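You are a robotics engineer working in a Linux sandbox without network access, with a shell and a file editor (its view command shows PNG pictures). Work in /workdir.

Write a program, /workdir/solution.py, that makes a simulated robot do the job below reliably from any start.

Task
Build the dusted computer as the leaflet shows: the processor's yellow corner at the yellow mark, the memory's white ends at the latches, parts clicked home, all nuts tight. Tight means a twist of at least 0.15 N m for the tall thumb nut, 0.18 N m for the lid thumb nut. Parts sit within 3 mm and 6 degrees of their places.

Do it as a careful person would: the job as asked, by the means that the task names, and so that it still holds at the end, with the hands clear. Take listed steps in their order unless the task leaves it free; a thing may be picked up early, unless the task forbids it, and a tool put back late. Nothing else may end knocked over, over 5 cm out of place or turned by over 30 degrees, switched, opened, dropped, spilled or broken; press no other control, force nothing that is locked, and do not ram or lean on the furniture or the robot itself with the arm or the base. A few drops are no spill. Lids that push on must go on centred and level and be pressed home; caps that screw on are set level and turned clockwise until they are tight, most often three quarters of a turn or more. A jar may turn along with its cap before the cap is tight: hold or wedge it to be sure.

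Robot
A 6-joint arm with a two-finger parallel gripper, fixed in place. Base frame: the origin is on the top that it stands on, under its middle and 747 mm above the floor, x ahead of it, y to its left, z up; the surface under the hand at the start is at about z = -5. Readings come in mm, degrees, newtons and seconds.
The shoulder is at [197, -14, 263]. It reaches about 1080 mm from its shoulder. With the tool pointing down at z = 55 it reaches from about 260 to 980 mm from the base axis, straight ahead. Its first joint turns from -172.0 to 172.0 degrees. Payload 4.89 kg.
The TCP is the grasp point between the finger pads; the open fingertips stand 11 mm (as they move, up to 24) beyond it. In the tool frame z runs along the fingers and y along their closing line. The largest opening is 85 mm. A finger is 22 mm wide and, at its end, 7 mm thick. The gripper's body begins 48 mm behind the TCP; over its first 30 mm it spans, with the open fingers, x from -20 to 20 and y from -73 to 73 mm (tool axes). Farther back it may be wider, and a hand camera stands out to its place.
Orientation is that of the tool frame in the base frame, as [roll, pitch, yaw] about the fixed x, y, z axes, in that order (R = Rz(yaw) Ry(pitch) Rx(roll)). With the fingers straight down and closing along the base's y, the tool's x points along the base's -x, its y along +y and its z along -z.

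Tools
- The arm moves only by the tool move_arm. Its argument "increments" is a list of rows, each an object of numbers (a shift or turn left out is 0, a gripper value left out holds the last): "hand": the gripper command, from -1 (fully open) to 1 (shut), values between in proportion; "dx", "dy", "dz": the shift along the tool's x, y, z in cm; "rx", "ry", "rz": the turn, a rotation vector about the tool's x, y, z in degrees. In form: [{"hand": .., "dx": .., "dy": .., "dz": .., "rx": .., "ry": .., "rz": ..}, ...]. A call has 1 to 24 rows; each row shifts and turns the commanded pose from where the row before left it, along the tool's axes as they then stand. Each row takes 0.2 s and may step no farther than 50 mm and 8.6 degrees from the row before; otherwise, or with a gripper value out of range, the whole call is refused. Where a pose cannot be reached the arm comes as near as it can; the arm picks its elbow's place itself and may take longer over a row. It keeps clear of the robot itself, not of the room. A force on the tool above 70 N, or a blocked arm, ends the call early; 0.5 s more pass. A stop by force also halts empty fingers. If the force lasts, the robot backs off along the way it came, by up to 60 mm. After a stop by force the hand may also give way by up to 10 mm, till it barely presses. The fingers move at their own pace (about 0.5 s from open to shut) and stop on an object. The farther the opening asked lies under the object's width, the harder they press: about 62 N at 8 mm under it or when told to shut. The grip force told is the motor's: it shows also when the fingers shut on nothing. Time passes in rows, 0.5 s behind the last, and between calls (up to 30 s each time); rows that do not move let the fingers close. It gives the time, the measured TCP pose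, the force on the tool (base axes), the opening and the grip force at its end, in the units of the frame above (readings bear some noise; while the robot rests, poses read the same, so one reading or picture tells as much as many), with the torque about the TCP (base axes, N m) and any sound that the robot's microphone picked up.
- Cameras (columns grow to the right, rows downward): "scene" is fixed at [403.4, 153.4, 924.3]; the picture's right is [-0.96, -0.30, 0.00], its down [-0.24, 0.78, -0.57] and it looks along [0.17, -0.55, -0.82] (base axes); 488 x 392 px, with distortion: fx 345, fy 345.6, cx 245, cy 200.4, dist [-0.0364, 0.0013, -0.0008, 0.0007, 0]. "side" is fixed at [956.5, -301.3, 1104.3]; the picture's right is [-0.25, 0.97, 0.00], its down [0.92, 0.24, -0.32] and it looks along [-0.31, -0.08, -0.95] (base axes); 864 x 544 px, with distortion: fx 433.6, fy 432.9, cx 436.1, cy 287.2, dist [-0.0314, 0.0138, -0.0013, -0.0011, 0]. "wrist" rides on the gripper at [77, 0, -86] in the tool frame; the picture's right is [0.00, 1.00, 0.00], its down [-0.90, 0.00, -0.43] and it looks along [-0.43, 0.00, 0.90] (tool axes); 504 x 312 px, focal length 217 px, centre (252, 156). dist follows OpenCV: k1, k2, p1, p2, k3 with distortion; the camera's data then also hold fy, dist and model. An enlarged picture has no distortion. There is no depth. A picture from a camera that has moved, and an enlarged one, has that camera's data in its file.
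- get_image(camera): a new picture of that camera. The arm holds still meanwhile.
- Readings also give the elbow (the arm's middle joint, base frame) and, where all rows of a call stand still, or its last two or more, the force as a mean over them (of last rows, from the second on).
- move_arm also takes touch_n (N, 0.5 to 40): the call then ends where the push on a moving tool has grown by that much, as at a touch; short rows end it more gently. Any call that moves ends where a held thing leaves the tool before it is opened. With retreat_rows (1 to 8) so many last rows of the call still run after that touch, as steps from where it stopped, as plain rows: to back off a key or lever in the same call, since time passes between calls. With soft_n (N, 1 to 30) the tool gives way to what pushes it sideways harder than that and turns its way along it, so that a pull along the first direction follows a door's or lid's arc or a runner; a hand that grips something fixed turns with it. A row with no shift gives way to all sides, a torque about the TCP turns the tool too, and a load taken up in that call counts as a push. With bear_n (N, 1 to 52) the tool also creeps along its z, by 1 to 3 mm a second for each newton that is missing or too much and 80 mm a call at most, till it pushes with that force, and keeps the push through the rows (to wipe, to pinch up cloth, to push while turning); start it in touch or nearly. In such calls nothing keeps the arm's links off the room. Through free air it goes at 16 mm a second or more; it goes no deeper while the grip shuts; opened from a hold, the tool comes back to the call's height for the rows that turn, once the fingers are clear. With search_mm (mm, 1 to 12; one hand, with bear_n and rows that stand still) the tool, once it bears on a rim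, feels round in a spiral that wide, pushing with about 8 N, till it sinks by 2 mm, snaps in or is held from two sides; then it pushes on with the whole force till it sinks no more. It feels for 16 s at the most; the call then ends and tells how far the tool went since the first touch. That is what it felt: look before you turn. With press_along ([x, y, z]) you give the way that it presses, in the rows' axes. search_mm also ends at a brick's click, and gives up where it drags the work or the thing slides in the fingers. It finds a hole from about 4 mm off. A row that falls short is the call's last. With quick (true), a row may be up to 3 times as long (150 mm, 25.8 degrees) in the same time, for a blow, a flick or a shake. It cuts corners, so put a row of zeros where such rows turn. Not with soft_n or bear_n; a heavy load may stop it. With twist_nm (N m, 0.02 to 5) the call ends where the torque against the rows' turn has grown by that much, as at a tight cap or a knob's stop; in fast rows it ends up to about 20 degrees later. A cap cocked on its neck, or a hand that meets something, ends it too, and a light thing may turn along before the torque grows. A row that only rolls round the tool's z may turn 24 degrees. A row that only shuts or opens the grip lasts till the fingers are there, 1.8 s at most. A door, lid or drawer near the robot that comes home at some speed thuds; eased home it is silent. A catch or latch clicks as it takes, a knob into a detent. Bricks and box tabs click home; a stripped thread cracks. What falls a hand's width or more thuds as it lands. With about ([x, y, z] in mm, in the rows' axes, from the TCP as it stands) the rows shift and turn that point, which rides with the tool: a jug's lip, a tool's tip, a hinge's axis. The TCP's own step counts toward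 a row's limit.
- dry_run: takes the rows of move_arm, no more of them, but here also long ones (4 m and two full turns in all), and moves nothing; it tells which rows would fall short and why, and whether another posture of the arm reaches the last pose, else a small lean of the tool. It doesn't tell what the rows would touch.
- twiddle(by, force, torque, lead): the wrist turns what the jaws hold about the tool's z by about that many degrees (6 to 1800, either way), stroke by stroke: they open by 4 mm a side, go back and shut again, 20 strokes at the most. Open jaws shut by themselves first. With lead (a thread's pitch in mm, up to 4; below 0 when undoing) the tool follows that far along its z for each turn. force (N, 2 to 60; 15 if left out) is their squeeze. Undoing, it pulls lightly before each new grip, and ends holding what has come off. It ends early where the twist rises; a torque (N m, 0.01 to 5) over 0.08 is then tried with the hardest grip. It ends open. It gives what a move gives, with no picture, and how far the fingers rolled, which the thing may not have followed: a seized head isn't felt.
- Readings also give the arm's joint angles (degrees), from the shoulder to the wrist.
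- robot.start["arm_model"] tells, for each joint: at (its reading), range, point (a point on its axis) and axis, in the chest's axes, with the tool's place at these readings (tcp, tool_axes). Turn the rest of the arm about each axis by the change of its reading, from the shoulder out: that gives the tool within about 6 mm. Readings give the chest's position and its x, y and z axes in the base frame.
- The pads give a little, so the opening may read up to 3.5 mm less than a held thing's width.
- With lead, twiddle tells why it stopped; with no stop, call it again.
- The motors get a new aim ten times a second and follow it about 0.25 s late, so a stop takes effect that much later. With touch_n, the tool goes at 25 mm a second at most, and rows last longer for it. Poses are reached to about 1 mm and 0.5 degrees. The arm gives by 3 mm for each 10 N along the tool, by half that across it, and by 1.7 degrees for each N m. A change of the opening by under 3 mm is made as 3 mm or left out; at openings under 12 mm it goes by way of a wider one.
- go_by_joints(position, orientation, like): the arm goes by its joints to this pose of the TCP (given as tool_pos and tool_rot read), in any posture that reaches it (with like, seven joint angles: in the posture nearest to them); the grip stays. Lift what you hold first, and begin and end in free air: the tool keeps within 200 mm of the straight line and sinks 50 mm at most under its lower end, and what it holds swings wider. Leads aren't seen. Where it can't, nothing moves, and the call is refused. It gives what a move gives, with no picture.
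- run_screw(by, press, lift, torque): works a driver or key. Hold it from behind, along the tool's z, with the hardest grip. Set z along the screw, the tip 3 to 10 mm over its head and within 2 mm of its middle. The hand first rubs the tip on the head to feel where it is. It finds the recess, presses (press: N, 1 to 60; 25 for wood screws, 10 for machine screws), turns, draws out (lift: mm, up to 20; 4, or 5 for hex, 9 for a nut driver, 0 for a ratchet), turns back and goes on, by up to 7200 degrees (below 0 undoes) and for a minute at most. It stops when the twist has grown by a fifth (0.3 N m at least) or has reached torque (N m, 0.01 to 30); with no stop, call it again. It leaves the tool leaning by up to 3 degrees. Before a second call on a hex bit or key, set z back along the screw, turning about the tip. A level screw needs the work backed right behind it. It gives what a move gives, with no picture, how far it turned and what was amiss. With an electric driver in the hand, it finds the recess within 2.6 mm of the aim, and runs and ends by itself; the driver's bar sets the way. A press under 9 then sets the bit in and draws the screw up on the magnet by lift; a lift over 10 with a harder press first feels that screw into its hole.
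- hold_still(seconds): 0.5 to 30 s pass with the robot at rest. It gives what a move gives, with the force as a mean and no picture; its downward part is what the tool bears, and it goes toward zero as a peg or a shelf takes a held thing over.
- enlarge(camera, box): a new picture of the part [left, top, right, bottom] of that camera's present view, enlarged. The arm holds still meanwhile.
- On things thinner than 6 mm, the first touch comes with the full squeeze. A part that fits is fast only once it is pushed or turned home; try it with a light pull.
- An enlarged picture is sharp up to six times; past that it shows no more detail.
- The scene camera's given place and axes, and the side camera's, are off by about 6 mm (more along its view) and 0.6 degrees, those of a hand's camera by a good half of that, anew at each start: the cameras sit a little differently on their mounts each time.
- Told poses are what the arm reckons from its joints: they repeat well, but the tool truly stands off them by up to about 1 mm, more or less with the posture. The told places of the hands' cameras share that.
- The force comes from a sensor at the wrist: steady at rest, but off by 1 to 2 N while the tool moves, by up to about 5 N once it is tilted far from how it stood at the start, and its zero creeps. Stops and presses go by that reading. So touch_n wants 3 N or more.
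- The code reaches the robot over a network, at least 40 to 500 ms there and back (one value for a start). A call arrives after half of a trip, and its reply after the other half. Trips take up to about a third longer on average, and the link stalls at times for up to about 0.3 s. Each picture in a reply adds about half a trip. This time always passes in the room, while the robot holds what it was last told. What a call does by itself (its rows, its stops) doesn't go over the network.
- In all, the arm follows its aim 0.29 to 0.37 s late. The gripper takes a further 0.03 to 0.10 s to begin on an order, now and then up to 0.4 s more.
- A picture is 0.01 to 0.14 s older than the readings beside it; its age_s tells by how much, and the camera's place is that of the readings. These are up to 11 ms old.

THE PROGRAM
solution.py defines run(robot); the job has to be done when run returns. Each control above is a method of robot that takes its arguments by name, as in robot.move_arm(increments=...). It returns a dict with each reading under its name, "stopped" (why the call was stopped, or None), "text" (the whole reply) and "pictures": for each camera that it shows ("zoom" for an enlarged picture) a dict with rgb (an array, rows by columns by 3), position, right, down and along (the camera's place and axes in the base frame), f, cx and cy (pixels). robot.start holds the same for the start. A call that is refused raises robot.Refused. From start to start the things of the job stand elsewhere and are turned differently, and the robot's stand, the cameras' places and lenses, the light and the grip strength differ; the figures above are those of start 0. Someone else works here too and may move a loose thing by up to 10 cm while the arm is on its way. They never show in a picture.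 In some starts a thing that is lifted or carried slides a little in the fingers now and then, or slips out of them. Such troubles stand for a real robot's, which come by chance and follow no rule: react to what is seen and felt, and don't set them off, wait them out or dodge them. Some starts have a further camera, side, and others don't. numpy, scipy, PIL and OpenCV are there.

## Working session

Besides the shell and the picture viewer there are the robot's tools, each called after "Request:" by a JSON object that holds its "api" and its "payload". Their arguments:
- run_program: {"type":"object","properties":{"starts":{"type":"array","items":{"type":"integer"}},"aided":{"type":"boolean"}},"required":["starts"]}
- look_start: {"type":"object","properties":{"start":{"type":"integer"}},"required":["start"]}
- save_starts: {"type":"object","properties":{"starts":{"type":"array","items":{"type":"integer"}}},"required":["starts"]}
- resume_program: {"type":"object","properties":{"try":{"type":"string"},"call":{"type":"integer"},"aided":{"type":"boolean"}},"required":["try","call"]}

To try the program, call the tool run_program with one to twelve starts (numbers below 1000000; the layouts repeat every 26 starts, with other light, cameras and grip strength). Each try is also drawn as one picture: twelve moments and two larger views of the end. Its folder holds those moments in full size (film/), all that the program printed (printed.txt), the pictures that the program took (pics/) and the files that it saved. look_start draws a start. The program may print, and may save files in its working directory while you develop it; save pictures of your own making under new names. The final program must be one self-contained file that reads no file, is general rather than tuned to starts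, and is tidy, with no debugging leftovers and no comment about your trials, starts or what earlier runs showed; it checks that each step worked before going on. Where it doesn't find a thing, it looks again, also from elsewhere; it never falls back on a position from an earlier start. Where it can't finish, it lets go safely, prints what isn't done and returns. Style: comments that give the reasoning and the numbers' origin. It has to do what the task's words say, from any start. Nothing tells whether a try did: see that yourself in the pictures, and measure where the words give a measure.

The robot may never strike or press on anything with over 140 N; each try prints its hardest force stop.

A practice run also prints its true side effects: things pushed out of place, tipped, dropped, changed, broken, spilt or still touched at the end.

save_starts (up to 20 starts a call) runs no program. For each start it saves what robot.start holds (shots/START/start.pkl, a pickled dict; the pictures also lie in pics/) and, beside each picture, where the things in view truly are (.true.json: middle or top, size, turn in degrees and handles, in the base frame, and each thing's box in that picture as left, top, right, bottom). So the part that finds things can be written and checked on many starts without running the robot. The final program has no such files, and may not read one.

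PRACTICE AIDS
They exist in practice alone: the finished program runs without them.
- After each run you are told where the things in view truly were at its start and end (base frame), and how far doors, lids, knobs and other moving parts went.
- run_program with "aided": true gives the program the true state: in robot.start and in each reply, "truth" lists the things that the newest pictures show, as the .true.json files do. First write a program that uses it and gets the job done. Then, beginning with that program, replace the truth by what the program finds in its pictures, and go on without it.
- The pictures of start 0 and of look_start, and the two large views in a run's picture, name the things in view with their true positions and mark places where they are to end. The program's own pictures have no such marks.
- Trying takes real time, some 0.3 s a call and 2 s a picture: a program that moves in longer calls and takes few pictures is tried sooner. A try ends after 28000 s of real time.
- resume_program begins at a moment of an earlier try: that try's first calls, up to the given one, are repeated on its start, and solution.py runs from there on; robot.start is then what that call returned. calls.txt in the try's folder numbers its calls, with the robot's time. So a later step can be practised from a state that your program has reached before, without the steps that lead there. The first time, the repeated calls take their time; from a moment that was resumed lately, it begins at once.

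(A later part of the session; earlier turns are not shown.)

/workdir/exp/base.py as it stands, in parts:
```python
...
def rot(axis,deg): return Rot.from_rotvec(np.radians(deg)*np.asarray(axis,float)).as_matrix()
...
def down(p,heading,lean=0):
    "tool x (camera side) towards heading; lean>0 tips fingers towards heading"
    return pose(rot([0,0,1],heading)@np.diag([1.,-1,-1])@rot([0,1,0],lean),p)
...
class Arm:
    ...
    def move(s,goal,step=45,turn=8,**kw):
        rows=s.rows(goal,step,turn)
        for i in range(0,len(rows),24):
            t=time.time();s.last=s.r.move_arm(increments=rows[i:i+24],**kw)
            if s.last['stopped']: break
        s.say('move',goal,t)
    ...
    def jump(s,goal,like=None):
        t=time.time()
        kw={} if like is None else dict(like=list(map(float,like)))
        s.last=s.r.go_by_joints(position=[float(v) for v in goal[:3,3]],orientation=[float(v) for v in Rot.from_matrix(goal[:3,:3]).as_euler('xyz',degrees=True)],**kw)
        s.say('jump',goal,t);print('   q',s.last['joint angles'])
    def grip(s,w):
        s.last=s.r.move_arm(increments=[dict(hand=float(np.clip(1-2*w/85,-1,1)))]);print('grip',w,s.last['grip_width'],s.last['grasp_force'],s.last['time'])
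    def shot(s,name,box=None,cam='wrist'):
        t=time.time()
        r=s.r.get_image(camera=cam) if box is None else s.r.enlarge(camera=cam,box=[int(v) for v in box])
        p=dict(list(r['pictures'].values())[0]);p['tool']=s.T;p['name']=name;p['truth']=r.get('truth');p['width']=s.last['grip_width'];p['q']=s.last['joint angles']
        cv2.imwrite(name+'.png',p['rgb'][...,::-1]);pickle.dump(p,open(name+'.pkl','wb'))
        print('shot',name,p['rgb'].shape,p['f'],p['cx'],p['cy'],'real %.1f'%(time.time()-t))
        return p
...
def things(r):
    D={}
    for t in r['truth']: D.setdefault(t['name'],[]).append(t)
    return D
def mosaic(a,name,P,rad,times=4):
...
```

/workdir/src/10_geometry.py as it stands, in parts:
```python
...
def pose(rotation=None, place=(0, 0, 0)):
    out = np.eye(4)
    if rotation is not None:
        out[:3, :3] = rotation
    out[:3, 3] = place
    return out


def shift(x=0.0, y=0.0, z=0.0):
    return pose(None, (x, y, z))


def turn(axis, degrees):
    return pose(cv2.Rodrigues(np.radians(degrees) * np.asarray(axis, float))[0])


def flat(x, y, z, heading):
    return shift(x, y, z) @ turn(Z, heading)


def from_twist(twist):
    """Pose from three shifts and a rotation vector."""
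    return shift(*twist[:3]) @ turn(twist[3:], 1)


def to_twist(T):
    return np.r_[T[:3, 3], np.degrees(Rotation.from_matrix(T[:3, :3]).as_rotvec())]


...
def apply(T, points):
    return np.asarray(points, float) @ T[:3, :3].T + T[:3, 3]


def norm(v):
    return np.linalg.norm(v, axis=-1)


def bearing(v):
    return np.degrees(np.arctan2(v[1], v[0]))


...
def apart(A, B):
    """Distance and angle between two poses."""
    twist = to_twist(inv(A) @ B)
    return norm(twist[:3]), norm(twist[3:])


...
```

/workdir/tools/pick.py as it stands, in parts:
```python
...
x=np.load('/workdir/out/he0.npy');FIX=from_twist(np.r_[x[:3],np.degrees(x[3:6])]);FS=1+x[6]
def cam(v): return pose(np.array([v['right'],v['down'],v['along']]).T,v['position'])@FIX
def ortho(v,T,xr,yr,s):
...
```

```bash
cd /workdir; cat > src/20_shape.py <<'E'
# ------------------------------------------------------------------ shapes

class Shape:
    """What is known of a thing's form, in its own frame.

    Edges are what a picture shows of it. Solids (upright boxes and rods) hide
    edges and are what the hand must keep clear of. Spots are points of known
    colour that tell it from other things and tell its ends apart.
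    """

    def __init__(self, spacing):
        self.spacing = spacing
        self.points, self.tangents = np.zeros((0, 3)), np.zeros((0, 3))
        self.solids, self.barrels, self.spots = [], [], []

    def _add(self, points, tangents):
        self.points = np.vstack([self.points, points])
        self.tangents = np.vstack([self.tangents, np.broadcast_to(tangents, points.shape)])

    def _shares(self, length, least):
        count = max(least, int(length / self.spacing))
        return (np.arange(count)[:, None] + 0.5) / count

    def line(self, a, b):
        way = np.subtract(b, a)
        self._add(a + self._shares(norm(way), 1) * way, way / norm(way))

    def loop(self, corners):
        for a, b in zip(corners, corners[1:] + corners[:1]):
            self.line(a, b)

    def rect(self, x, y, size_x, size_y, z):
        self.loop([(x + i * size_x / 2, y + j * size_y / 2, z) for i, j in CORNERS])

    def ring(self, x, y, radius, z):
        angle = 2 * np.pi * self._shares(2 * np.pi * radius, 10)
        self._add((x, y, z) + radius * (np.cos(angle) * X + np.sin(angle) * Y),
                  np.cos(angle) * Y - np.sin(angle) * X)

    def solid(self, x, y, size_x, size_y, foot, top, is_round=False):
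        self.solids.append((np.array([x, y, (foot + top) / 2]),
                            np.array([size_x, size_y, top - foot]) / 2, is_round))

    def box(self, x, y, size_x, size_y, foot, top, top_only=False):
        self.solid(x, y, size_x, size_y, foot, top)
        self.rect(x, y, size_x, size_y, top)
        if not top_only:
            self.rect(x, y, size_x, size_y, foot)
            for i, j in CORNERS:
                corner = (x + i * size_x / 2, y + j * size_y / 2)
                self.line(corner + (foot,), corner + (top,))

    def rod(self, x, y, radius, foot, top, top_only=False):
        self.solid(x, y, 2 * radius, 2 * radius, foot, top, True)
        self.ring(x, y, radius, top)
        if not top_only:
            self.ring(x, y, radius, foot)
            self.barrels.append((x, y, radius, foot, top))

    def spot(self, colour, *points):
        self.spots += [(colour, np.array(point, float)) for point in points]

    def outline(self, eye):
        """Edge points and tangents for an eye; a rod's flanks depend on where that is."""
        points, tangents = [self.points], [self.tangents]
        for x, y, radius, foot, top in self.barrels:
            sight = eye[:2] - (x, y)
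            for side in (-1, 1):
                angle = np.arctan2(sight[1], sight[0]) + side * np.arccos(min(1, radius / norm(sight)))
                start = np.array([x + radius * np.cos(angle), y + radius * np.sin(angle), foot])
                points.append(start + self._shares(top - foot, 2) * (top - foot) * Z)
                tangents.append(np.broadcast_to(Z, points[-1].shape))
        return np.vstack(points), np.vstack(tangents)

    def hides(self, points, eye, grow=-0.12):
        """Which points a solid hides. Solids are shrunk a hair so as not to hide their own rims."""
        hidden = np.zeros(len(points), bool)
        sight = eye - points
        sight[abs(sight) < 1e-9] = 1e-9
        for middle, half, is_round in self.solids:
            start = points - middle
            a, b = (-half - grow - start) / sight, (half + grow - start) / sight
            enter, leave = np.minimum(a, b).max(1), np.maximum(a, b).min(1)
            if is_round:
                square = (sight[:, :2] ** 2).sum(1)
                nearest = -(start[:, :2] * sight[:, :2]).sum(1) / square
                chord = nearest ** 2 - ((start[:, :2] ** 2).sum(1) - (half[0] + grow) ** 2) / square
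                chord = np.sqrt(np.maximum(chord, 0))
                enter, leave = np.maximum(enter, nearest - chord), np.minimum(leave, nearest + chord)
            hidden |= np.maximum(enter, 0) < np.minimum(leave, 1)
        return hidden

    def distance(self, points):
        """Distance of each point from the nearest solid, below zero inside."""
        least = np.full(len(points), np.inf)
        for middle, half, is_round in self.solids:
            over = abs(points - middle) - half
            if is_round:
                over = np.c_[norm((points - middle)[:, :2]) - half[0], over[:, 2]]
            least = np.minimum(least, norm(np.maximum(over, 0)) + np.minimum(over.max(1), 0))
        return least


CORNERS = ((1, 1), (-1, 1), (-1, -1), (1, -1))


E
cat > src/30_vision.py <<'E'
# ------------------------------------------------------------------ vision

def camera_pose(picture):
    axes = np.array([picture["right"], picture["down"], picture["along"]], float).T
    return pose(Rotation.from_matrix(axes).as_matrix(), picture["position"])


def sample(image, pixels):
    """Bilinear samples at an array of pixel positions (pixel centres lie at halves)."""
    flat_pixels = (pixels.reshape(-1, 2) - 0.5).astype(np.float32)
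    padded = np.zeros((-(-max(len(flat_pixels), 1) // 1024) * 1024, 2), np.float32)
    padded[:len(flat_pixels)] = flat_pixels
    values = cv2.remap(image, padded.reshape(-1, 1024, 2), None, cv2.INTER_LINEAR, borderMode=cv2.BORDER_REPLICATE)
    return values.reshape(len(padded), -1)[:len(flat_pixels)].reshape(pixels.shape[:-1] + image.shape[2:])


class Mount:
    """How a camera truly sits, against how it is told to sit."""

    def __init__(self):
        self.error = np.eye(4)


class View:
    """A picture with its camera. Blinds are (shape, pose) pairs that stand in its way."""

    def __init__(self, picture, mount, blinds=()):
        self.rgb = np.asarray(picture["rgb"])
        self.told, self.mount, self.blinds = camera_pose(picture), mount, list(blinds)
        self.focal, self.centre = picture["f"], np.array([picture["cx"], picture["cy"]])
        self.size = np.array(self.rgb.shape[1::-1])
        # The root evens out contrast between dark and bright things; the
        # scaling evens out the exposure.
        bright = max(np.percentile(self.rgb, 90), 30)
        self.tones = cv2.GaussianBlur(np.sqrt(self.rgb / bright).astype(np.float32), (0, 0), 0.7)

    @property
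    def camera(self):
        return self.told @ self.mount.error

    def project(self, points, T=None, camera=None):
        to_camera = inv(self.camera if camera is None else camera)
        local = apply(to_camera if T is None else to_camera @ T, points)
        return self.centre + self.focal * local[..., :2] / np.maximum(local[..., 2:], 1)

    def inside(self, pixels, margin=2):
        return ((pixels > margin) & (pixels < self.size - margin)).all(-1)

    def on_plane(self, pixels, height):
        """Where the sight lines through pixels meet a level plane."""
        slopes = (np.asarray(pixels, float) - self.centre) / self.focal
        rays = np.concatenate([slopes, np.ones_like(slopes[..., :1])], -1) @ self.camera[:3, :3].T
        eye = self.camera[:3, 3]
        return eye + rays * (height - eye[2]) / np.minimum(rays[..., 2:], -1e-3)

    def scale(self, point):
        """Pixels for each millimetre at a point."""
        return self.focal / max(apply(inv(self.camera), point)[2], 1)

    def sees(self, points, shape, T, others=()):
        """Which of a shape's points are in the picture with nothing before them."""
        eye = self.camera[:3, 3]
        seen = self.inside(self.project(points, T))
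        seen[seen] = ~shape.hides(points[seen], apply(inv(T), eye))
        for other, place in [*self.blinds, *others]:
            seen[seen] = ~other.hides(apply(inv(place) @ T, points[seen]), apply(inv(place), eye), 0.3)
        return seen

    def outline(self, shape, T, others=()):
        """A shape's visible edge points (own frame), their pixels and their normals in the picture."""
        points, tangents = shape.outline(apply(inv(T), self.camera[:3, 3]))
        seen = self.sees(points, shape, T, others)
        points, tangents = points[seen], tangents[seen]
        pixels = self.project(points, T)
        along = self.project(points + 0.1 * tangents, T) - pixels
        # An edge that points at the eye shrinks to a dot and has no direction.
        keep = norm(along) > 0.025 * self.scale(T[:3, 3])
        along = along[keep] / norm(along[keep])[:, None]
        return points[keep], pixels[keep], along[:, ::-1] * (1, -1)

    def edges_near(self, pixels, normals, reach):
        """The offset along each normal to the likeliest edge, and that edge's contrast."""
        steps = np.arange(-int(reach) - 2, int(reach) + 3)
        tangents = normals[:, ::-1] * (-1, 1)
        across = pixels[:, None] + steps[:, None] * normals[:, None]
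        profile = sum(sample(self.tones, across + k * tangents[:, None]) for k in (-3, -1.5, 0, 1.5, 3)) / 5
        slope = norm(profile[:, 2:] - profile[:, :-2])
        left, middle, right = slope[:, :-2], slope[:, 1:-1], slope[:, 2:]
        peaks = (middle >= left) & (middle > right)
        # Nearness counts as well as contrast, or a bold neighbour would win over the true edge.
        merit = peaks * np.sqrt(np.maximum(middle - FAINT_EDGE / 2, 0)) * np.exp(-(steps[2:-2] / reach) ** 2)
        best = np.arange(len(pixels)), merit.argmax(1)
        bend = np.minimum(left[best] - 2 * middle[best] + right[best], -1e-6)
        offset = steps[2:-2][best[1]] + np.clip(0.5 * (left[best] - right[best]) / bend, -0.5, 0.5)
        return offset, middle[best] * (merit[best] > 0)


FAINT_EDGE = 0.035  # contrast in tones over two pixels; the grain reaches about half of it


class Fit:
    """A fitted pose, with the share of its edge points that have an edge close by."""

    def __init__(self, T, support, count):
        self.T, self.support, self.count = T, support, count


def match_edges(views, shape, T, reach_mm, others):
    matches = []
    for view in views:
        points, pixels, normals = view.outline(shape, T, others)
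        if len(points):
            scale = view.scale(apply(T, points.mean(0)))
            reach = max(2.0, reach_mm * scale)
            offset, contrast = view.edges_near(pixels, normals, reach)
            weight = np.clip(contrast / FAINT_EDGE - 0.7, 0, 2) / 2
            matches.append((view, points, normals, pixels + offset[:, None] * normals, weight, reach, scale))
    return matches


def fit_edges(views, shape, guess, doubt, reach_mm, others=(), pivot=np.eye(4), mount=None):
    """Move a shape from a guessed pose till its edges lie on those in the pictures.

    doubt gives how far the guess may be off (three shifts, three turns) in the
    frame pivot, which is fixed to the shape; it holds what a picture cannot
    tell. With mount, the camera's mounting error is fitted along with it.
    """
    doubt = np.r_[doubt, MOUNT_DOUBT] if mount else np.asarray(doubt, float)
    x = np.r_[np.zeros(6), to_twist(mount.error)] if mount else np.zeros(6)

    def placed(x):
        return guess @ pivot @ from_twist(x[:6]) @ inv(pivot)

    def misses(x):
        T = placed(x)
        return np.concatenate([
            ((view.project(points, T, view.told @ from_twist(x[6:]) if mount else None) - found) * normals).sum(1)
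            for view, points, normals, found, *_ in matches])

    reaches = [reach_mm]
    while reaches[-1] > 0.4:
        reaches.append(0.7 * reaches[-1])
    for reach in reaches + reaches[-1:]:
        matches = match_edges(views, shape, placed(x), reach, others)
        if sum(len(match[1]) for match in matches) < 12:
            return Fit(guess, 0.0, 0)
        weight, width, scale = (np.concatenate([np.broadcast_to(m[k], len(m[1])) for m in matches]) for k in (4, 5, 6))
        miss = misses(x)
        slopes = np.array([(misses(x + step) - miss) / 0.01 for step in 0.01 * np.eye(len(x))]).T
        for _ in range(4):
            # Neighbouring points share their errors, so each counts as a third of the window.
            trust = weight / (1 + (miss / (0.35 * width)) ** 2) ** 2 / (0.35 * width) ** 2
            step = -np.linalg.solve(slopes.T @ (trust[:, None] * slopes) + np.diag(doubt ** -2.0),
                                    slopes.T @ (trust * miss) + x / doubt ** 2)
            x, miss = x + step, miss + slopes @ step
        if mount:
            mount.error = from_twist(x[6:])
    close = (abs(miss) < np.maximum(1.0, 0.3 * scale)) & (weight > 0.15)
    return Fit(placed(x), close.mean(), len(close))


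MOUNT_DOUBT = (4, 4, 5, 0.4, 0.4, 0.4)  # a hand camera is off by a good 3 mm and 0.3 degrees


E
cat > tools/dev.py <<'E'
import pickle,sys,glob,cv2,numpy as np,json,time,itertools
from scipy.spatial.transform import Rotation
np.set_printoptions(suppress=True,precision=2,linewidth=170)
for f in sorted(glob.glob('/workdir/src/*.py')): exec(compile(open(f).read(),f,'exec'))
def overlay(view,items,others=(),crop=True,sc=1,pad=25):
    im=view.rgb[...,::-1];im=(255*np.clip(im/max(60,np.percentile(im,99.5)),0,1)**.8).astype(np.uint8)
    im=cv2.resize(im,None,fx=sc,fy=sc,interpolation=cv2.INTER_CUBIC);A=[]
    for shape,T in items:
        _,px,_=view.outline(shape,T,others);A.append(px*sc)
        for u,v in px*sc-.5: cv2.circle(im,(int(u*16),int(v*16)),12,(255,0,255),-1,cv2.LINE_AA,4)
    A=np.vstack(A)
    if crop and len(A):
        lo=np.maximum(A.min(0)-pad,0).astype(int);hi=(A.max(0)+pad).astype(int);im=im[lo[1]:hi[1],lo[0]:hi[0]]
    return im
def sheet(ims,n,w,h,name='/workdir/out/m.png'):
    out=[]
    for im in ims:
        s=min(w/im.shape[1],h/im.shape[0]);im=cv2.resize(im,(int(im.shape[1]*s),int(im.shape[0]*s)),interpolation=cv2.INTER_AREA if s<1 else cv2.INTER_CUBIC)
        c=np.zeros((h,w,3),np.uint8);c[:im.shape[0],:im.shape[1]]=im;out.append(c)
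    while len(out)%n: out.append(out[0]*0)
    cv2.imwrite(name,np.vstack([np.hstack(out[i:i+n]) for i in range(0,len(out),n)]))
def fit_params(views,build,p0,T,doubt,mount=None,reaches=(2,1.5,1,.7,.5,.5),others=(),fitf=False,sig=2):
    "fit pose + shape parameters (+ mount). build(**params)->Shape"
    keys=list(p0);n=len(keys);f0=[v.focal for v in views]
    x=np.r_[np.zeros(6),to_twist(mount.error) if mount else np.zeros(6),0,[p0[k] for k in keys]].astype(float);x0=x.copy();x0[6:12]=0
    D=np.r_[doubt,MOUNT_DOUBT,1 if fitf else 1e-4,np.full(n,sig)]
    counts=[];orig=Shape._shares
    def mk(x,record=False):
        it=iter(counts)
        def sh(self,l,least):
            if record: r=orig(self,l,least);counts.append(r);return r
            return next(it)
        if record: counts.clear()
        Shape._shares=sh
        try:
            s=build(**dict(zip(keys,x[13:])));P=T@from_twist(x[:6])
            if mount: mount.error=from_twist(x[6:12])
            for v,f in zip(views,f0): v.focal=f*(1+x[12]/100)
            return s,P,[s.outline(apply(inv(P),v.camera[:3,3]))[0] for v in views]
        finally: Shape._shares=orig
    for reach in reaches:
        s,P,allp=mk(x,True);M=[]
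        for k,v in enumerate(views):
            for m in match_edges([v],s,P,reach,others):
                from scipy.spatial import cKDTree
                M.append((k,cKDTree(allp[k]).query(m[1])[1],m))
        def res(x):
            s,P,allp=mk(x);return np.concatenate([((views[k].project(allp[k][i],P)-m[3])*m[2]).sum(1) for k,i,m in M])
        r=res(x);J=np.array([(res(x+d)-r)/.01 for d in .01*np.eye(len(x))]).T
        w=np.concatenate([m[4] for k,i,m in M]);wd=np.concatenate([np.full(len(i),m[5]) for k,i,m in M])
        for _ in range(5):
            t=w/(1+(r/(.35*wd))**2)**2/(.35*wd)**2
            st=-np.linalg.solve(J.T@(t[:,None]*J)+np.diag(D**-2.),J.T@(t*r)+(x-x0)/D**2);x=x+st;r=r+J@st
    s,P,_=mk(x,True)
    print('pose',to_twist(P),'yaw %.2f'%bearing(P[:3,0]),'up',P[:3,2].round(4)*57.3,'support %.2f'%np.mean((abs(r)<1)&(w>.15)),'med %.2f'%np.median(abs(r)),*(('mount',x[6:12],'f',x[12]) if mount else ()))
    print(', '.join(f'{k}={v:.2f}' for k,v in zip(keys,x[13:])))
    return s,P
def load(pattern,mount): return [View(pickle.load(open(f,'rb')),mount) for f in sorted(glob.glob(pattern))]
E
cat > tools/meas1.py <<'E'
exec(open('/workdir/tools/dev.py').read())
m=Mount();x=np.load('out/he0.npy');m.error=from_twist(np.r_[x[:3],np.degrees(x[3:6])])
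V=load('runs/005_start0/fr?.pkl',m)
p=dict(bx=260,by=200,bz=7.7,px=120,py=90,pr=6,pz=90,sr=3,sz=103,mx=-25,my=0,msx=170,msy=170,mz=15.8,wx=22,wy=-75,wsx=56,wsy=13.6,wz=27,cx=-59.5,cy=-70,csx=33.5,csy=8,cz=24.8,
 dx=94,dy=0,dsx=14.5,dsy=107,dz=32,r1=44,r2=18,ry0=-54,ry1=82,rs=8,rz=23,ly=-57,lsx=8,lsy=6,lz=27,kx=-40,ky=18,ks=44,kz=21,kt=24.5,gs=34,hs=13,ty=44,tr=2,tz=42,capx=-82,capz=23.6,capr=3)
def build(**k):
    g=type('P',(),k);s=Shape(2)
    s.box(0,0,g.bx,g.by,0,g.bz,True)
    for i,j in CORNERS:
        s.rod(i*g.px,j*g.py,g.pr,8,g.pz)
        if i==j: s.rod(i*g.px,j*g.py,g.sr,g.pz,g.sz)
    s.box(g.mx,g.my,g.msx,g.msy,14,g.mz,True)
    s.box(g.wx,g.wy,g.wsx,g.wsy,g.mz,g.wz);s.box(g.cx,g.cy,g.csx,g.csy,g.mz,g.cz);s.box(g.dx,g.dy,g.dsx,g.dsy,8,g.dz)
    for x in (g.r1,g.r2):
        s.box(x,(g.ry0+g.ry1)/2,g.rs,g.ry1-g.ry0,g.mz,g.rz);s.box(x,g.ly,g.lsx,g.lsy,g.mz,g.lz)
    s.box(g.kx,g.ky,g.ks,g.ks,g.mz,g.kz);s.rect(g.kx,g.ky,g.gs,g.gs,g.kz);s.rect(g.kx,g.ky,g.hs,g.hs,g.kz)
    for i,j in CORNERS:
        c=np.array([g.kx+i*g.ks/2,g.ky+j*g.ks/2,g.kt]);s.line(c,c-[10*i,0,0]);s.line(c,c-[0,10*j,0])
    for j in(-1,1): s.rod(g.kx,g.ky+j*g.ty,g.tr,26,g.tz)
    for j in range(7): s.rod(g.capx,-20+12*j,g.capr,g.mz,g.capz,True)
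    for n in '1234': s.box(k['ix'+n],k['iy'+n],k['iu'+n],k['iv'+n],g.mz,k['iz'+n],True)
    return s
for n,v in zip('1234',((-101,-30.5,19,17,32),(-100.5,-6,20,16,42),(-100.5,18,20,16,42),(-100.5,48,20,32,30))): p.update(zip([a+n for a in('ix','iy','iu','iv','iz')],v))
s,P=fit_params(V,build,p,flat(602,-449,-5,127),[3,3,3,1,1,1],m,fitf=True)
V=load('runs/005_start0/fr?.pkl',m)
s,P=fit_params(V,build,p,flat(602,-449,-5,127),[3,3,3,1,1,1],m)
pickle.dump((m.error,P),open('out/cal0.pkl','wb'))
for v in V:
    f=fit_edges([v],s,P,[3,3,3,1,1,1],1);print(to_twist(inv(P)@f.T),f.support,f.count)
sheet([overlay(V[i],[(s,P)],sc=2) for i in (5,)],1,1600,1100)
E
python3 tools/meas1.py
```

```text
pose [ 601.91 -448.52   -5.18    0.02    0.01  126.9 ] yaw 126.90 up [ 0.02 -0.   57.3 ] support 0.85 med 0.26 mount [-0.46 -4.02  2.25  0.16 -0.05 -0.2 ] f -0.0720103187309838
bx=259.55, by=199.49, bz=6.94, px=119.93, py=89.92, pr=5.97, pz=89.77, sr=2.91, sz=102.73, mx=-24.97, my=0.01, msx=170.01, msy=169.98, mz=15.91, wx=21.94, wy=-74.89, wsx=55.81, wsy=13.79, wz=26.87, cx=-60.00, cy=-69.89, csx=31.81, csy=8.25, cz=24.38, dx=93.95, dy=0.03, dsx=14.14, dsy=106.98, dz=31.97, r1=43.97, r2=17.99, ry0=-54.07, ry1=81.96, rs=8.30, rz=24.32, ly=-56.56, lsx=8.09, lsy=5.15, lz=25.74, kx=-40.01, ky=18.02, ks=44.13, kz=20.80, kt=23.87, gs=33.86, hs=13.70, ty=43.96, tr=2.00, tz=42.47, capx=-81.88, capz=23.61, capr=2.79, ix1=-101.33, iy1=-30.91, iu1=18.88, iv1=17.75, iz1=31.59, ix2=-101.37, iy2=-5.90, iu2=18.94, iv2=15.92, iz2=41.73, ix3=-101.38, iy3=18.02, iu3=18.92, iv3=15.94, iz3=41.85, ix4=-101.40, iy4=49.93, iu4=18.96, iv4=31.79, iz4=27.62
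pose [ 601.91 -448.52   -5.19    0.02    0.01  126.9 ] yaw 126.90 up [ 0.02 -0.01 57.3 ] support 0.85 med 0.26 mount [-0.46 -4.03  2.2   0.15 -0.05 -0.2 ] f -3.3298760592025944e-07
bx=259.43, by=199.39, bz=6.93, px=119.89, py=89.88, pr=5.97, pz=89.74, sr=2.93, sz=102.69, mx=-24.96, my=0.01, msx=169.92, msy=169.89, mz=15.91, wx=21.93, wy=-74.85, wsx=55.78, wsy=13.79, wz=26.87, cx=-59.97, cy=-69.85, csx=31.79, csy=8.25, cz=24.38, dx=93.90, dy=0.03, dsx=14.14, dsy=106.93, dz=31.96, r1=43.94, r2=17.98, ry0=-54.06, ry1=81.92, rs=8.30, rz=24.32, ly=-56.52, lsx=8.08, lsy=5.20, lz=25.70, kx=-39.99, ky=18.01, ks=44.11, kz=20.81, kt=23.87, gs=33.85, hs=13.70, ty=43.94, tr=2.00, tz=42.47, capx=-81.84, capz=23.61, capr=2.79, ix1=-101.29, iy1=-30.90, iu1=18.87, iv1=17.74, iz1=31.59, ix2=-101.33, iy2=-5.89, iu2=18.93, iv2=15.91, iz2=41.72, ix3=-101.34, iy3=18.02, iu3=18.91, iv3=15.93, iz3=41.84, ix4=-101.36, iy4=49.90, iu4=18.95, iv4=31.77, iz4=27.62
[ 0.03 -0.05 -0.01 -0.01 -0.04 -0.01] 0.9175584621482362 2523
[-0.02 -0.19  0.02 -0.01 -0.01 -0.02] 0.9269063611220861 2531
[-0.29  0.12  0.04 -0.02  0.02  0.01] 0.8426356589147287 2580
[ 0.04  0.05 -0.13  0.02 -0.02  0.01] 0.9289360031409502 2547
[-0.03  0.11  0.27  0.08  0.01 -0.02] 0.8456479690522244 2585
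[ 0.29  0.33 -0.18  0.13 -0.03  0.01] 0.8755684167011162 2419
[-0.08  0.   -0.07 -0.01 -0.    0.02] 0.9253794266441822 2372
```

View /workdir/out/m.png

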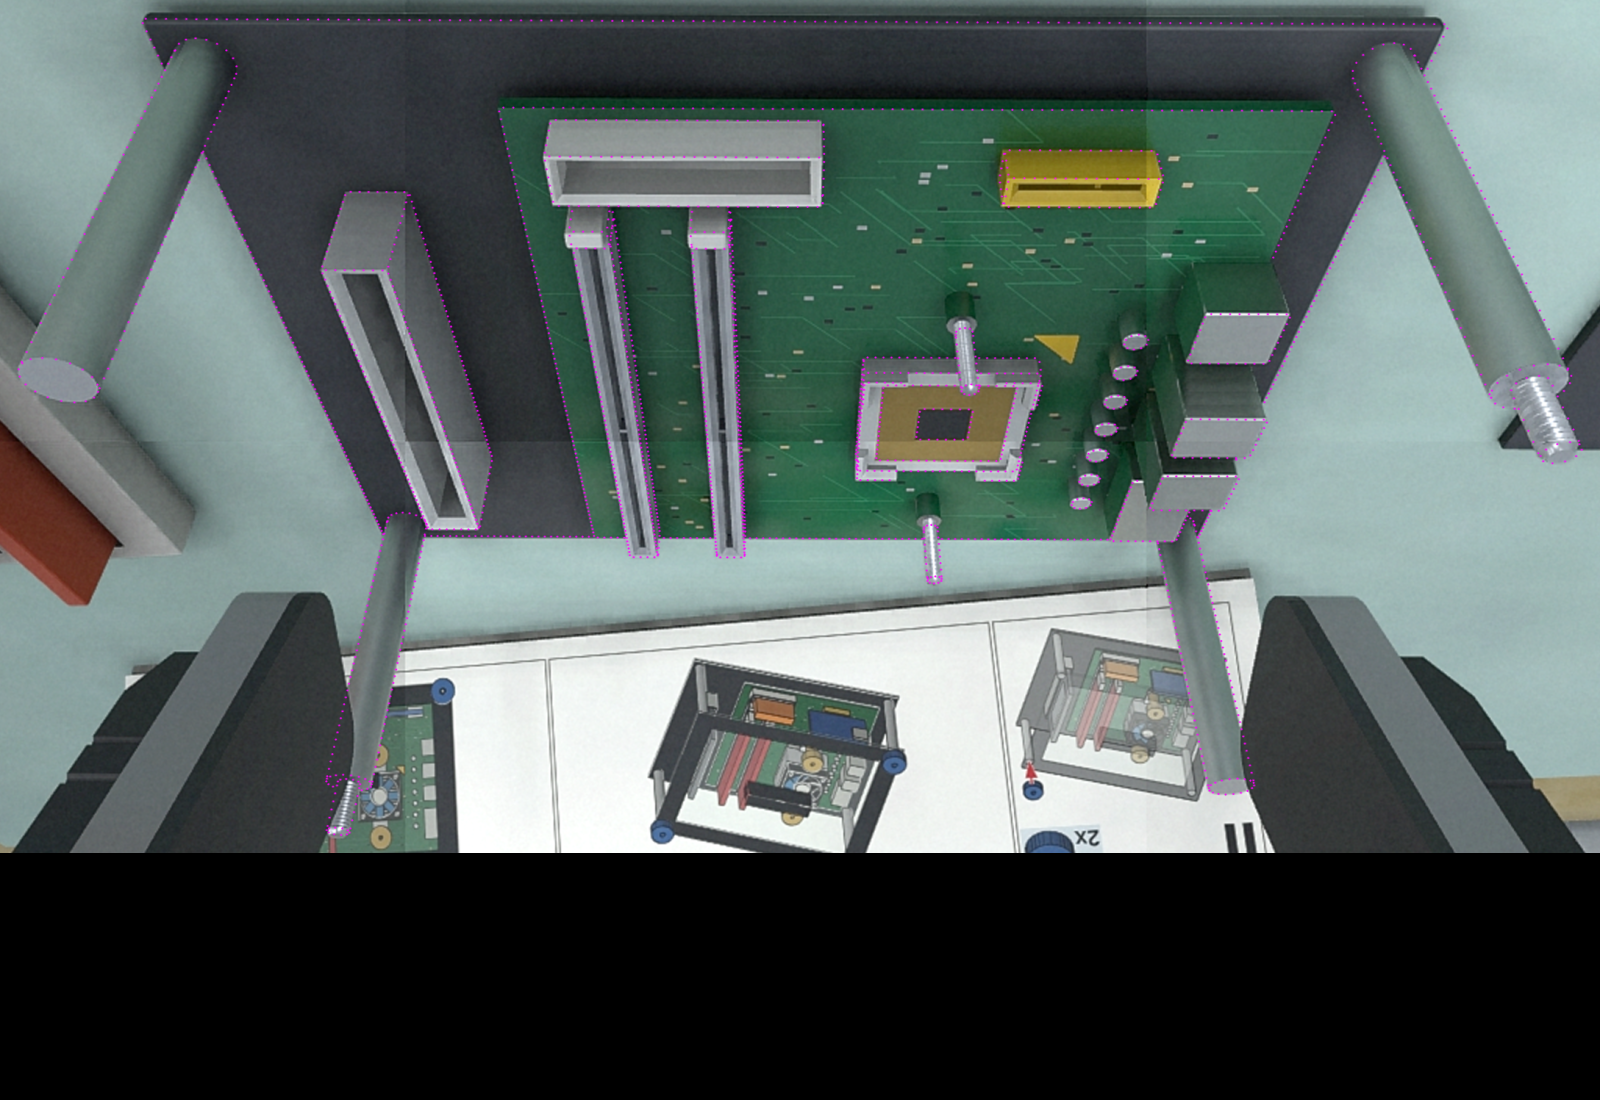

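```bash
cd /workdir; cat > tools/meas2.py <<'E'
exec(open('/workdir/tools/dev.py').read())
m=Mount();m.error,F=pickle.load(open('out/cal0.pkl','rb'));z0=F[2,3]
R='runs/005_start0/';ims=[]
def G(k): return type('P',(),k)
def do(name,pat,b,p,T,doubt,show,others=(),sc=1,**kw):
    print('--',name);V=load(R+pat,m);s,P=fit_params(V,b,p,T,doubt,others=others,**kw)
    for i in show: ims.append(overlay(V[i],[(s,P)],others,sc=sc))
    return s,P
flatd=[3,3,.01,.01,.01,3]
def b(**k):
    g=G(k);s=Shape(2);s.box(0,0,g.sx,g.sy,0,g.h);s.rect(g.px,g.py,g.psx,g.psy,g.h);return s
hs,H=do('holder','ho?.pkl',b,dict(sx=250,sy=150,h=15,px=90,py=-33,psx=12,psy=52),flat(380,-213,z0,133),flatd,[0],reaches=(4,3,2,1.5,1,.7,.5))
oth=[(hs,H)]
def b(**k):
    g=G(k);s=Shape(1);s.box(0,0,g.s,g.s,0,g.h);s.box(0,0,g.t,g.t,g.h,g.ht);s.line((-g.a,-g.b,g.ht),(-g.b,-g.a,g.ht));return s
s,P=do('cpu','cp?.pkl',b,dict(s=37.5,h=2,t=32,ht=4.6,a=15,b=3.5),flat(290,-174,z0+25,133),[3,3,1,.01,.01,3],[1]);print(to_twist(inv(H)@P))
def b(**k):
    g=G(k);s=Shape(1.5);s.box(0,0,g.t,g.l,5,34);s.loop([(-g.t/2,g.w,5),(-g.t/2,g.w,34),(g.t/2,g.w,34),(g.t/2,g.w,5)]);return s
for c in((451,-289),(424,-259)):
    s,P=do('mem','ho?.pkl',b,dict(t=7,l=133,w=-52),flat(*c,z0+3,133),[3,3,1,1,4,2],[2],oth);print(to_twist(inv(H)@P))
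def b(**k):
    g=G(k);s=Shape(1.5);s.box(0,0,g.t,g.l,0,70)
    for i in(-1,1): s.loop([(i*g.t/2,-g.w,g.a),(i*g.t/2,g.w,g.a),(i*g.t/2,g.w,g.b),(i*g.t/2,-g.w,g.b)])
    return s
s,P=do('ssd','ho?.pkl',b,dict(t=7,l=100,w=35,a=28,b=65),flat(394,-227,z0+3,133),[3,3,1,1,4,2],[7],oth,reaches=(3,2,1.5,1,.7,.5));print(to_twist(inv(H)@P))
def b(**k):
    g=G(k);s=Shape(1.5);s.box(0,0,g.l,g.t,8,50);s.box(g.px,0,g.psx,g.psy,g.a,g.b);return s
s,P=do('card','ho?.pkl',b,dict(t=6,l=70,px=-27,psx=16,psy=12,a=25,b=39),flat(359,-190,z0+3,43),[3,3,1,4,1,2],[7,2],oth,reaches=(3,2,1.5,1,.7,.5));print(to_twist(inv(H@turn(Z,-90))@P))
def b(**k):
    g=G(k);s=Shape(1);s.box(0,0,g.sx,g.sy,0,g.h);s.box(0,0,g.ew,g.el,g.e0,g.eh)
    for j in(-1,1): s.ring(0,j*g.hy,g.hr,g.eh)
    for i,j in CORNERS: s.rod(i*g.p,j*g.p,g.pr,g.h,g.ph)
    return s
do('sink','hs?.pkl',b,dict(sx=52,sy=52,h=24,ew=18,el=104,e0=0,eh=2.5,hy=44,hr=3,p=20,pr=1.6,ph=29),flat(782,-345,z0,-52),flatd,[1,2])
def b(**k):
    g=G(k);s=Shape(1);s.box(0,0,g.s,g.s,0,g.h);s.ring(0,0,g.r,g.h);s.ring(0,0,g.lr,g.lh)
    for i,j in CORNERS: s.ring(i*g.p,j*g.p,g.pr,g.h)
    return s
do('fan','fa?.pkl',b,dict(s=50,h=14,r=23.5,lr=8.5,lh=13.5,p=20,pr=2.2),flat(913,-514,z0,-162),flatd,[3])
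def b(**k):
    g=G(k);s=Shape(2);s.box(0,0,g.sx,g.sy,0,g.h);s.rect(0,0,g.wx,g.wy,g.h);s.box(0,0,g.l,g.w,g.f,g.t)
    for j in(-1,1): s.ring(j*g.hx,j*g.hy,g.hr,g.h)
    return s
do('lid','li?.pkl',b,dict(sx=260,sy=200,h=3,wx=216,wy=156,l=80,w=16,f=3,t=28,hx=120,hy=90,hr=4),flat(843,-692,z0,127),flatd,[0,1],reaches=(3,2,1.5,1,.7,.5))
def b(**k):
    g=G(k);s=Shape(1);s.rod(0,0,g.r,g.a,g.b);s.ring(0,0,g.hr,g.b);return s
do('lidnut','ln?.pkl',b,dict(r=14,a=1,b=15,hr=3.2),flat(450,-83,z0,0),flatd,[1])
def b(**k):
    g=G(k);s=Shape(1);s.rod(0,0,g.r,g.a,g.b);s.rod(0,0,g.sr,0,g.a);s.ring(0,0,g.hr,g.b);s.ring(0,0,g.hr,0);return s
do('tall','tn?.pkl',b,dict(r=12.5,a=25,b=37,hr=2.2,sr=7),flat(598,-137,6,117)@turn(Y,-78)@shift(z=-18.5),[3,3,3,5,5,.01],[1,2],reaches=(3,2,1.5,1,.7,.5))
def b(**k):
    g=G(k);s=Shape(1);s.box(0,0,g.l,g.t,0,g.a);s.box(0,0,g.l2,g.t2,g.a,g.b);return s
do('power','pm?.pkl',b,dict(l=51,t=10,a=12,l2=49,t2=11,b=36),flat(522,-114,.5,109)@turn(X,90)@shift(z=-18),[3,3,3,3,3,3],[1,2])
sheet(ims,5,380,300)
E
python3 tools/meas2.py
```

```text
-- holder
pose [ 380.22 -212.38   -5.18    0.02   -0.    132.93] yaw 132.93 up [ 0.01 -0.01 57.3 ] support 0.78 med 0.35
sx=249.32, sy=149.45, h=15.85, px=89.82, py=-35.01, psx=10.56, psy=52.94
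-- cpu
pose [ 289.46 -173.62   19.95    0.     -0.    132.9 ] yaw 132.90 up [-0.  -0.  57.3] support 0.79 med 0.33
s=37.30, h=1.91, t=32.74, ht=4.70, a=15.76, b=4.26
[90.2  40.06 25.11 -0.    0.01 -0.03]
-- mem
pose [ 451.08 -288.2    -2.68   -1.4     0.64  132.95] yaw 132.96 up [-0.81  0.91 57.29] support 0.78 med 0.40
t=6.82, l=132.46, w=-51.93
[-103.78   -0.24    2.53    0.02    1.23    0.03]
-- mem
pose [ 424.66 -259.68   -2.37   -3.78    1.71  132.91] yaw 132.96 up [-2.2   2.43 57.21] support 0.73 med 0.38
t=6.87, l=132.36, w=-51.87
[-64.9   -0.33   2.82   0.04   3.29   0.03]
-- ssd
pose [ 393.76 -226.96   -2.34    0.06   -0.02  132.96] yaw 132.96 up [ 0.03 -0.03 57.3 ] support 0.70 med 0.29
t=7.10, l=99.78, w=35.02, a=27.70, b=63.81
[-19.9    0.02   2.84   0.    -0.03   0.03]
-- card
pose [ 359.75 -190.6    -2.56   -3.03   -1.1    42.88] yaw 42.89 up [-2.08  2.36 57.21] support 0.72 med 0.42
t=4.89, l=69.31, px=-25.96, psx=17.76, psy=11.61, a=26.23, b=42.51
[-0.15 29.89  2.61 -3.16  0.08 -0.04]
-- sink
pose [ 782.09 -344.69   -5.18    0.     -0.    -52.34] yaw -52.34 up [-0.  -0.  57.3] support 0.62 med 0.63
sx=51.63, sy=51.94, h=24.11, ew=17.91, el=103.26, e0=0.11, eh=2.82, hy=43.88, hr=2.77, p=19.95, pr=1.54, ph=28.78
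-- fan
pose [ 913.25 -513.48   -5.19   -0.01    0.   -161.9 ] yaw -161.90 up [ 0.01 -0.   57.3 ] support 0.81 med 0.34
s=49.82, h=13.71, r=22.52, lr=8.50, lh=13.50, p=19.95, pr=1.95
-- lid
pose [ 842.23 -691.72   -5.18    0.02   -0.    126.59] yaw 126.59 up [ 0.01 -0.01 57.3 ] support 0.91 med 0.26
sx=259.20, sy=199.40, h=4.07, wx=211.60, wy=155.89, l=77.41, w=14.86, f=5.00, t=26.17, hx=119.86, hy=89.70, hr=3.79
-- lidnut
pose [449.89 -83.04  -5.19   0.    -0.     0.02] yaw 0.02 up [-0.  -0.  57.3] support 0.81 med 0.45
r=14.04, a=4.53, b=15.13, hr=3.21
-- tall
pose [ 589.81 -120.32    1.65   77.77  -47.39   95.89] yaw 117.00 up [ 25.66 -49.85  11.86] support 0.83 med 0.42
r=12.41, a=25.92, b=36.85, hr=2.18, sr=6.95
-- power
pose [ 504.53 -119.64    0.2    58.65   82.87   83.27] yaw 109.20 up [54.11 18.85  0.43] support 0.74 med 0.33
l=51.12, t=7.65, a=12.04, l2=47.81, t2=9.52, b=35.91
```

View /workdir/out/m.png

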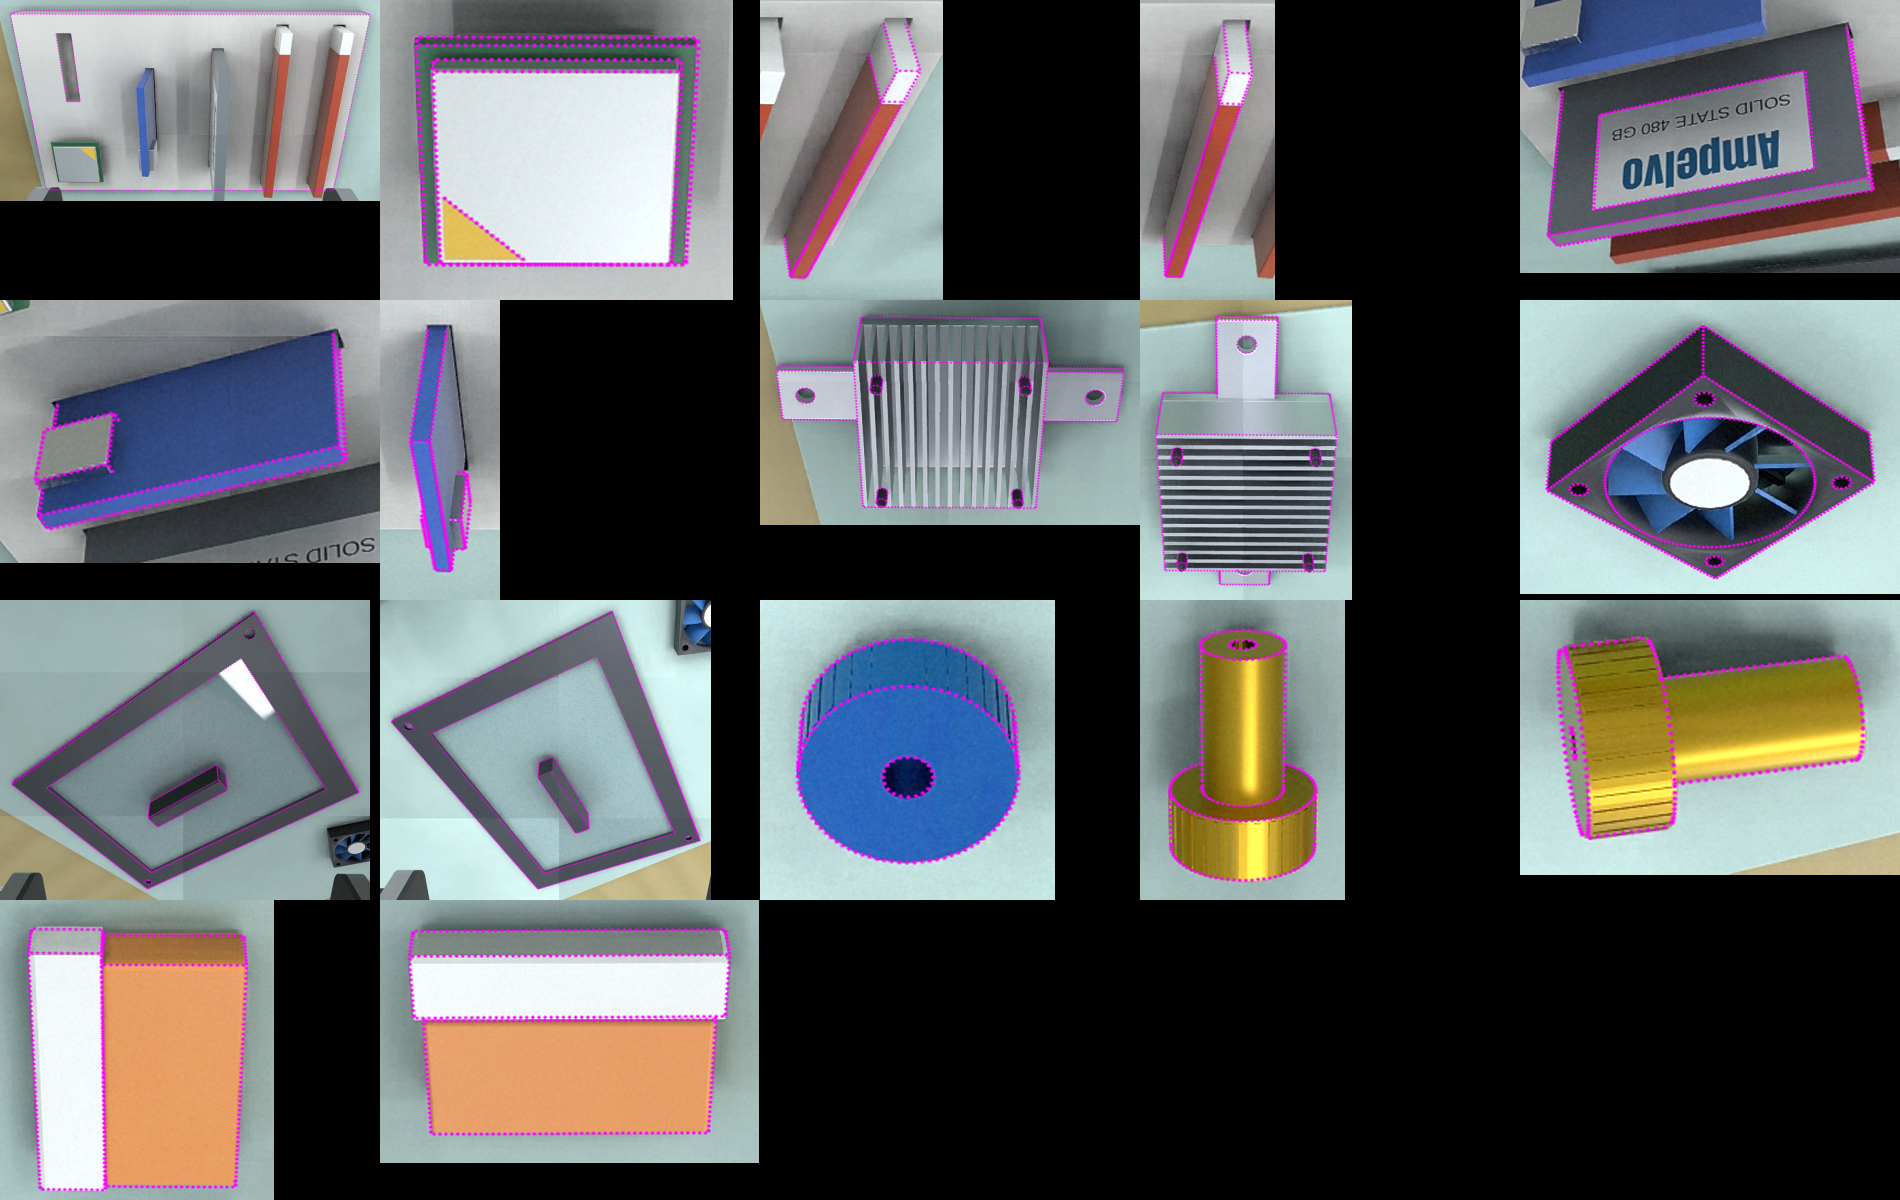

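```bash
cd /workdir
cat > exp/e3.py <<'E'
def zoom_fixed(a,cam,P,rad,name):
    c=a.r.start['pictures'][cam];d=np.asarray(P)-c['position'];z=d@c['along'];u=c['cx']+c['f']*(d@c['right'])/z;v=c['cy']+c['f']*(d@c['down'])/z;r=c['f']*rad/z
    H,W=c['rgb'].shape[:2]
    a.shot(name,[max(0,u-r),max(0,v-r),min(W,u+r),min(H,v+r)],cam)
def run(robot):
    a=Arm(robot);D=things(robot.start)
    def go(g):
        try: a.jump(g);return True
        except robot.Refused as e: print('refused',e);return False
    p=a.T.copy();p[2,3]=400;a.move(p)
    if abs(robot.start['tool_pos'][0]-152)<1:
        c=robot.start['pictures']['side'];P=np.array([600,-400,520.])
        e=c['position']-P;e/=np.linalg.norm(e)
        z=np.array([0,0,-1.]);z-=e*(z@e);z/=np.linalg.norm(z)
        for i,ang in enumerate((0,90,180)):
            R=np.array([e,np.cross(z,e),z]).T@rot([0,0,1],ang)
            if go(pose(R,P+z*80)):
                for w in (85,40,10):
                    a.grip(w);zoom_fixed(a,'side',P,130,f'hand{i}_{w}')
        go(down([600,-100,200],180))
        for w in (85,70,55,40,25,10,0):
            a.grip(w);a.shot(f'pad{w:02d}',[126,156,378,312]);a.shot(f'full{w:02d}')
    else:
        for k,t in enumerate(D['lid thumb nut']):
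            c=np.array(t['centre']);print(t);h0=np.degrees(np.arctan2(c[1],c[0]))
            for i,(h,l) in enumerate(((20,0),(20,-40),(70,-45))):
                if go(view(c,300,h0+h,l)): mosaic(a,f'ln{k}{i}',c,20,6)
E
cat exp/base.py exp/e3.py > solution.py
```

```text
(no output)
```

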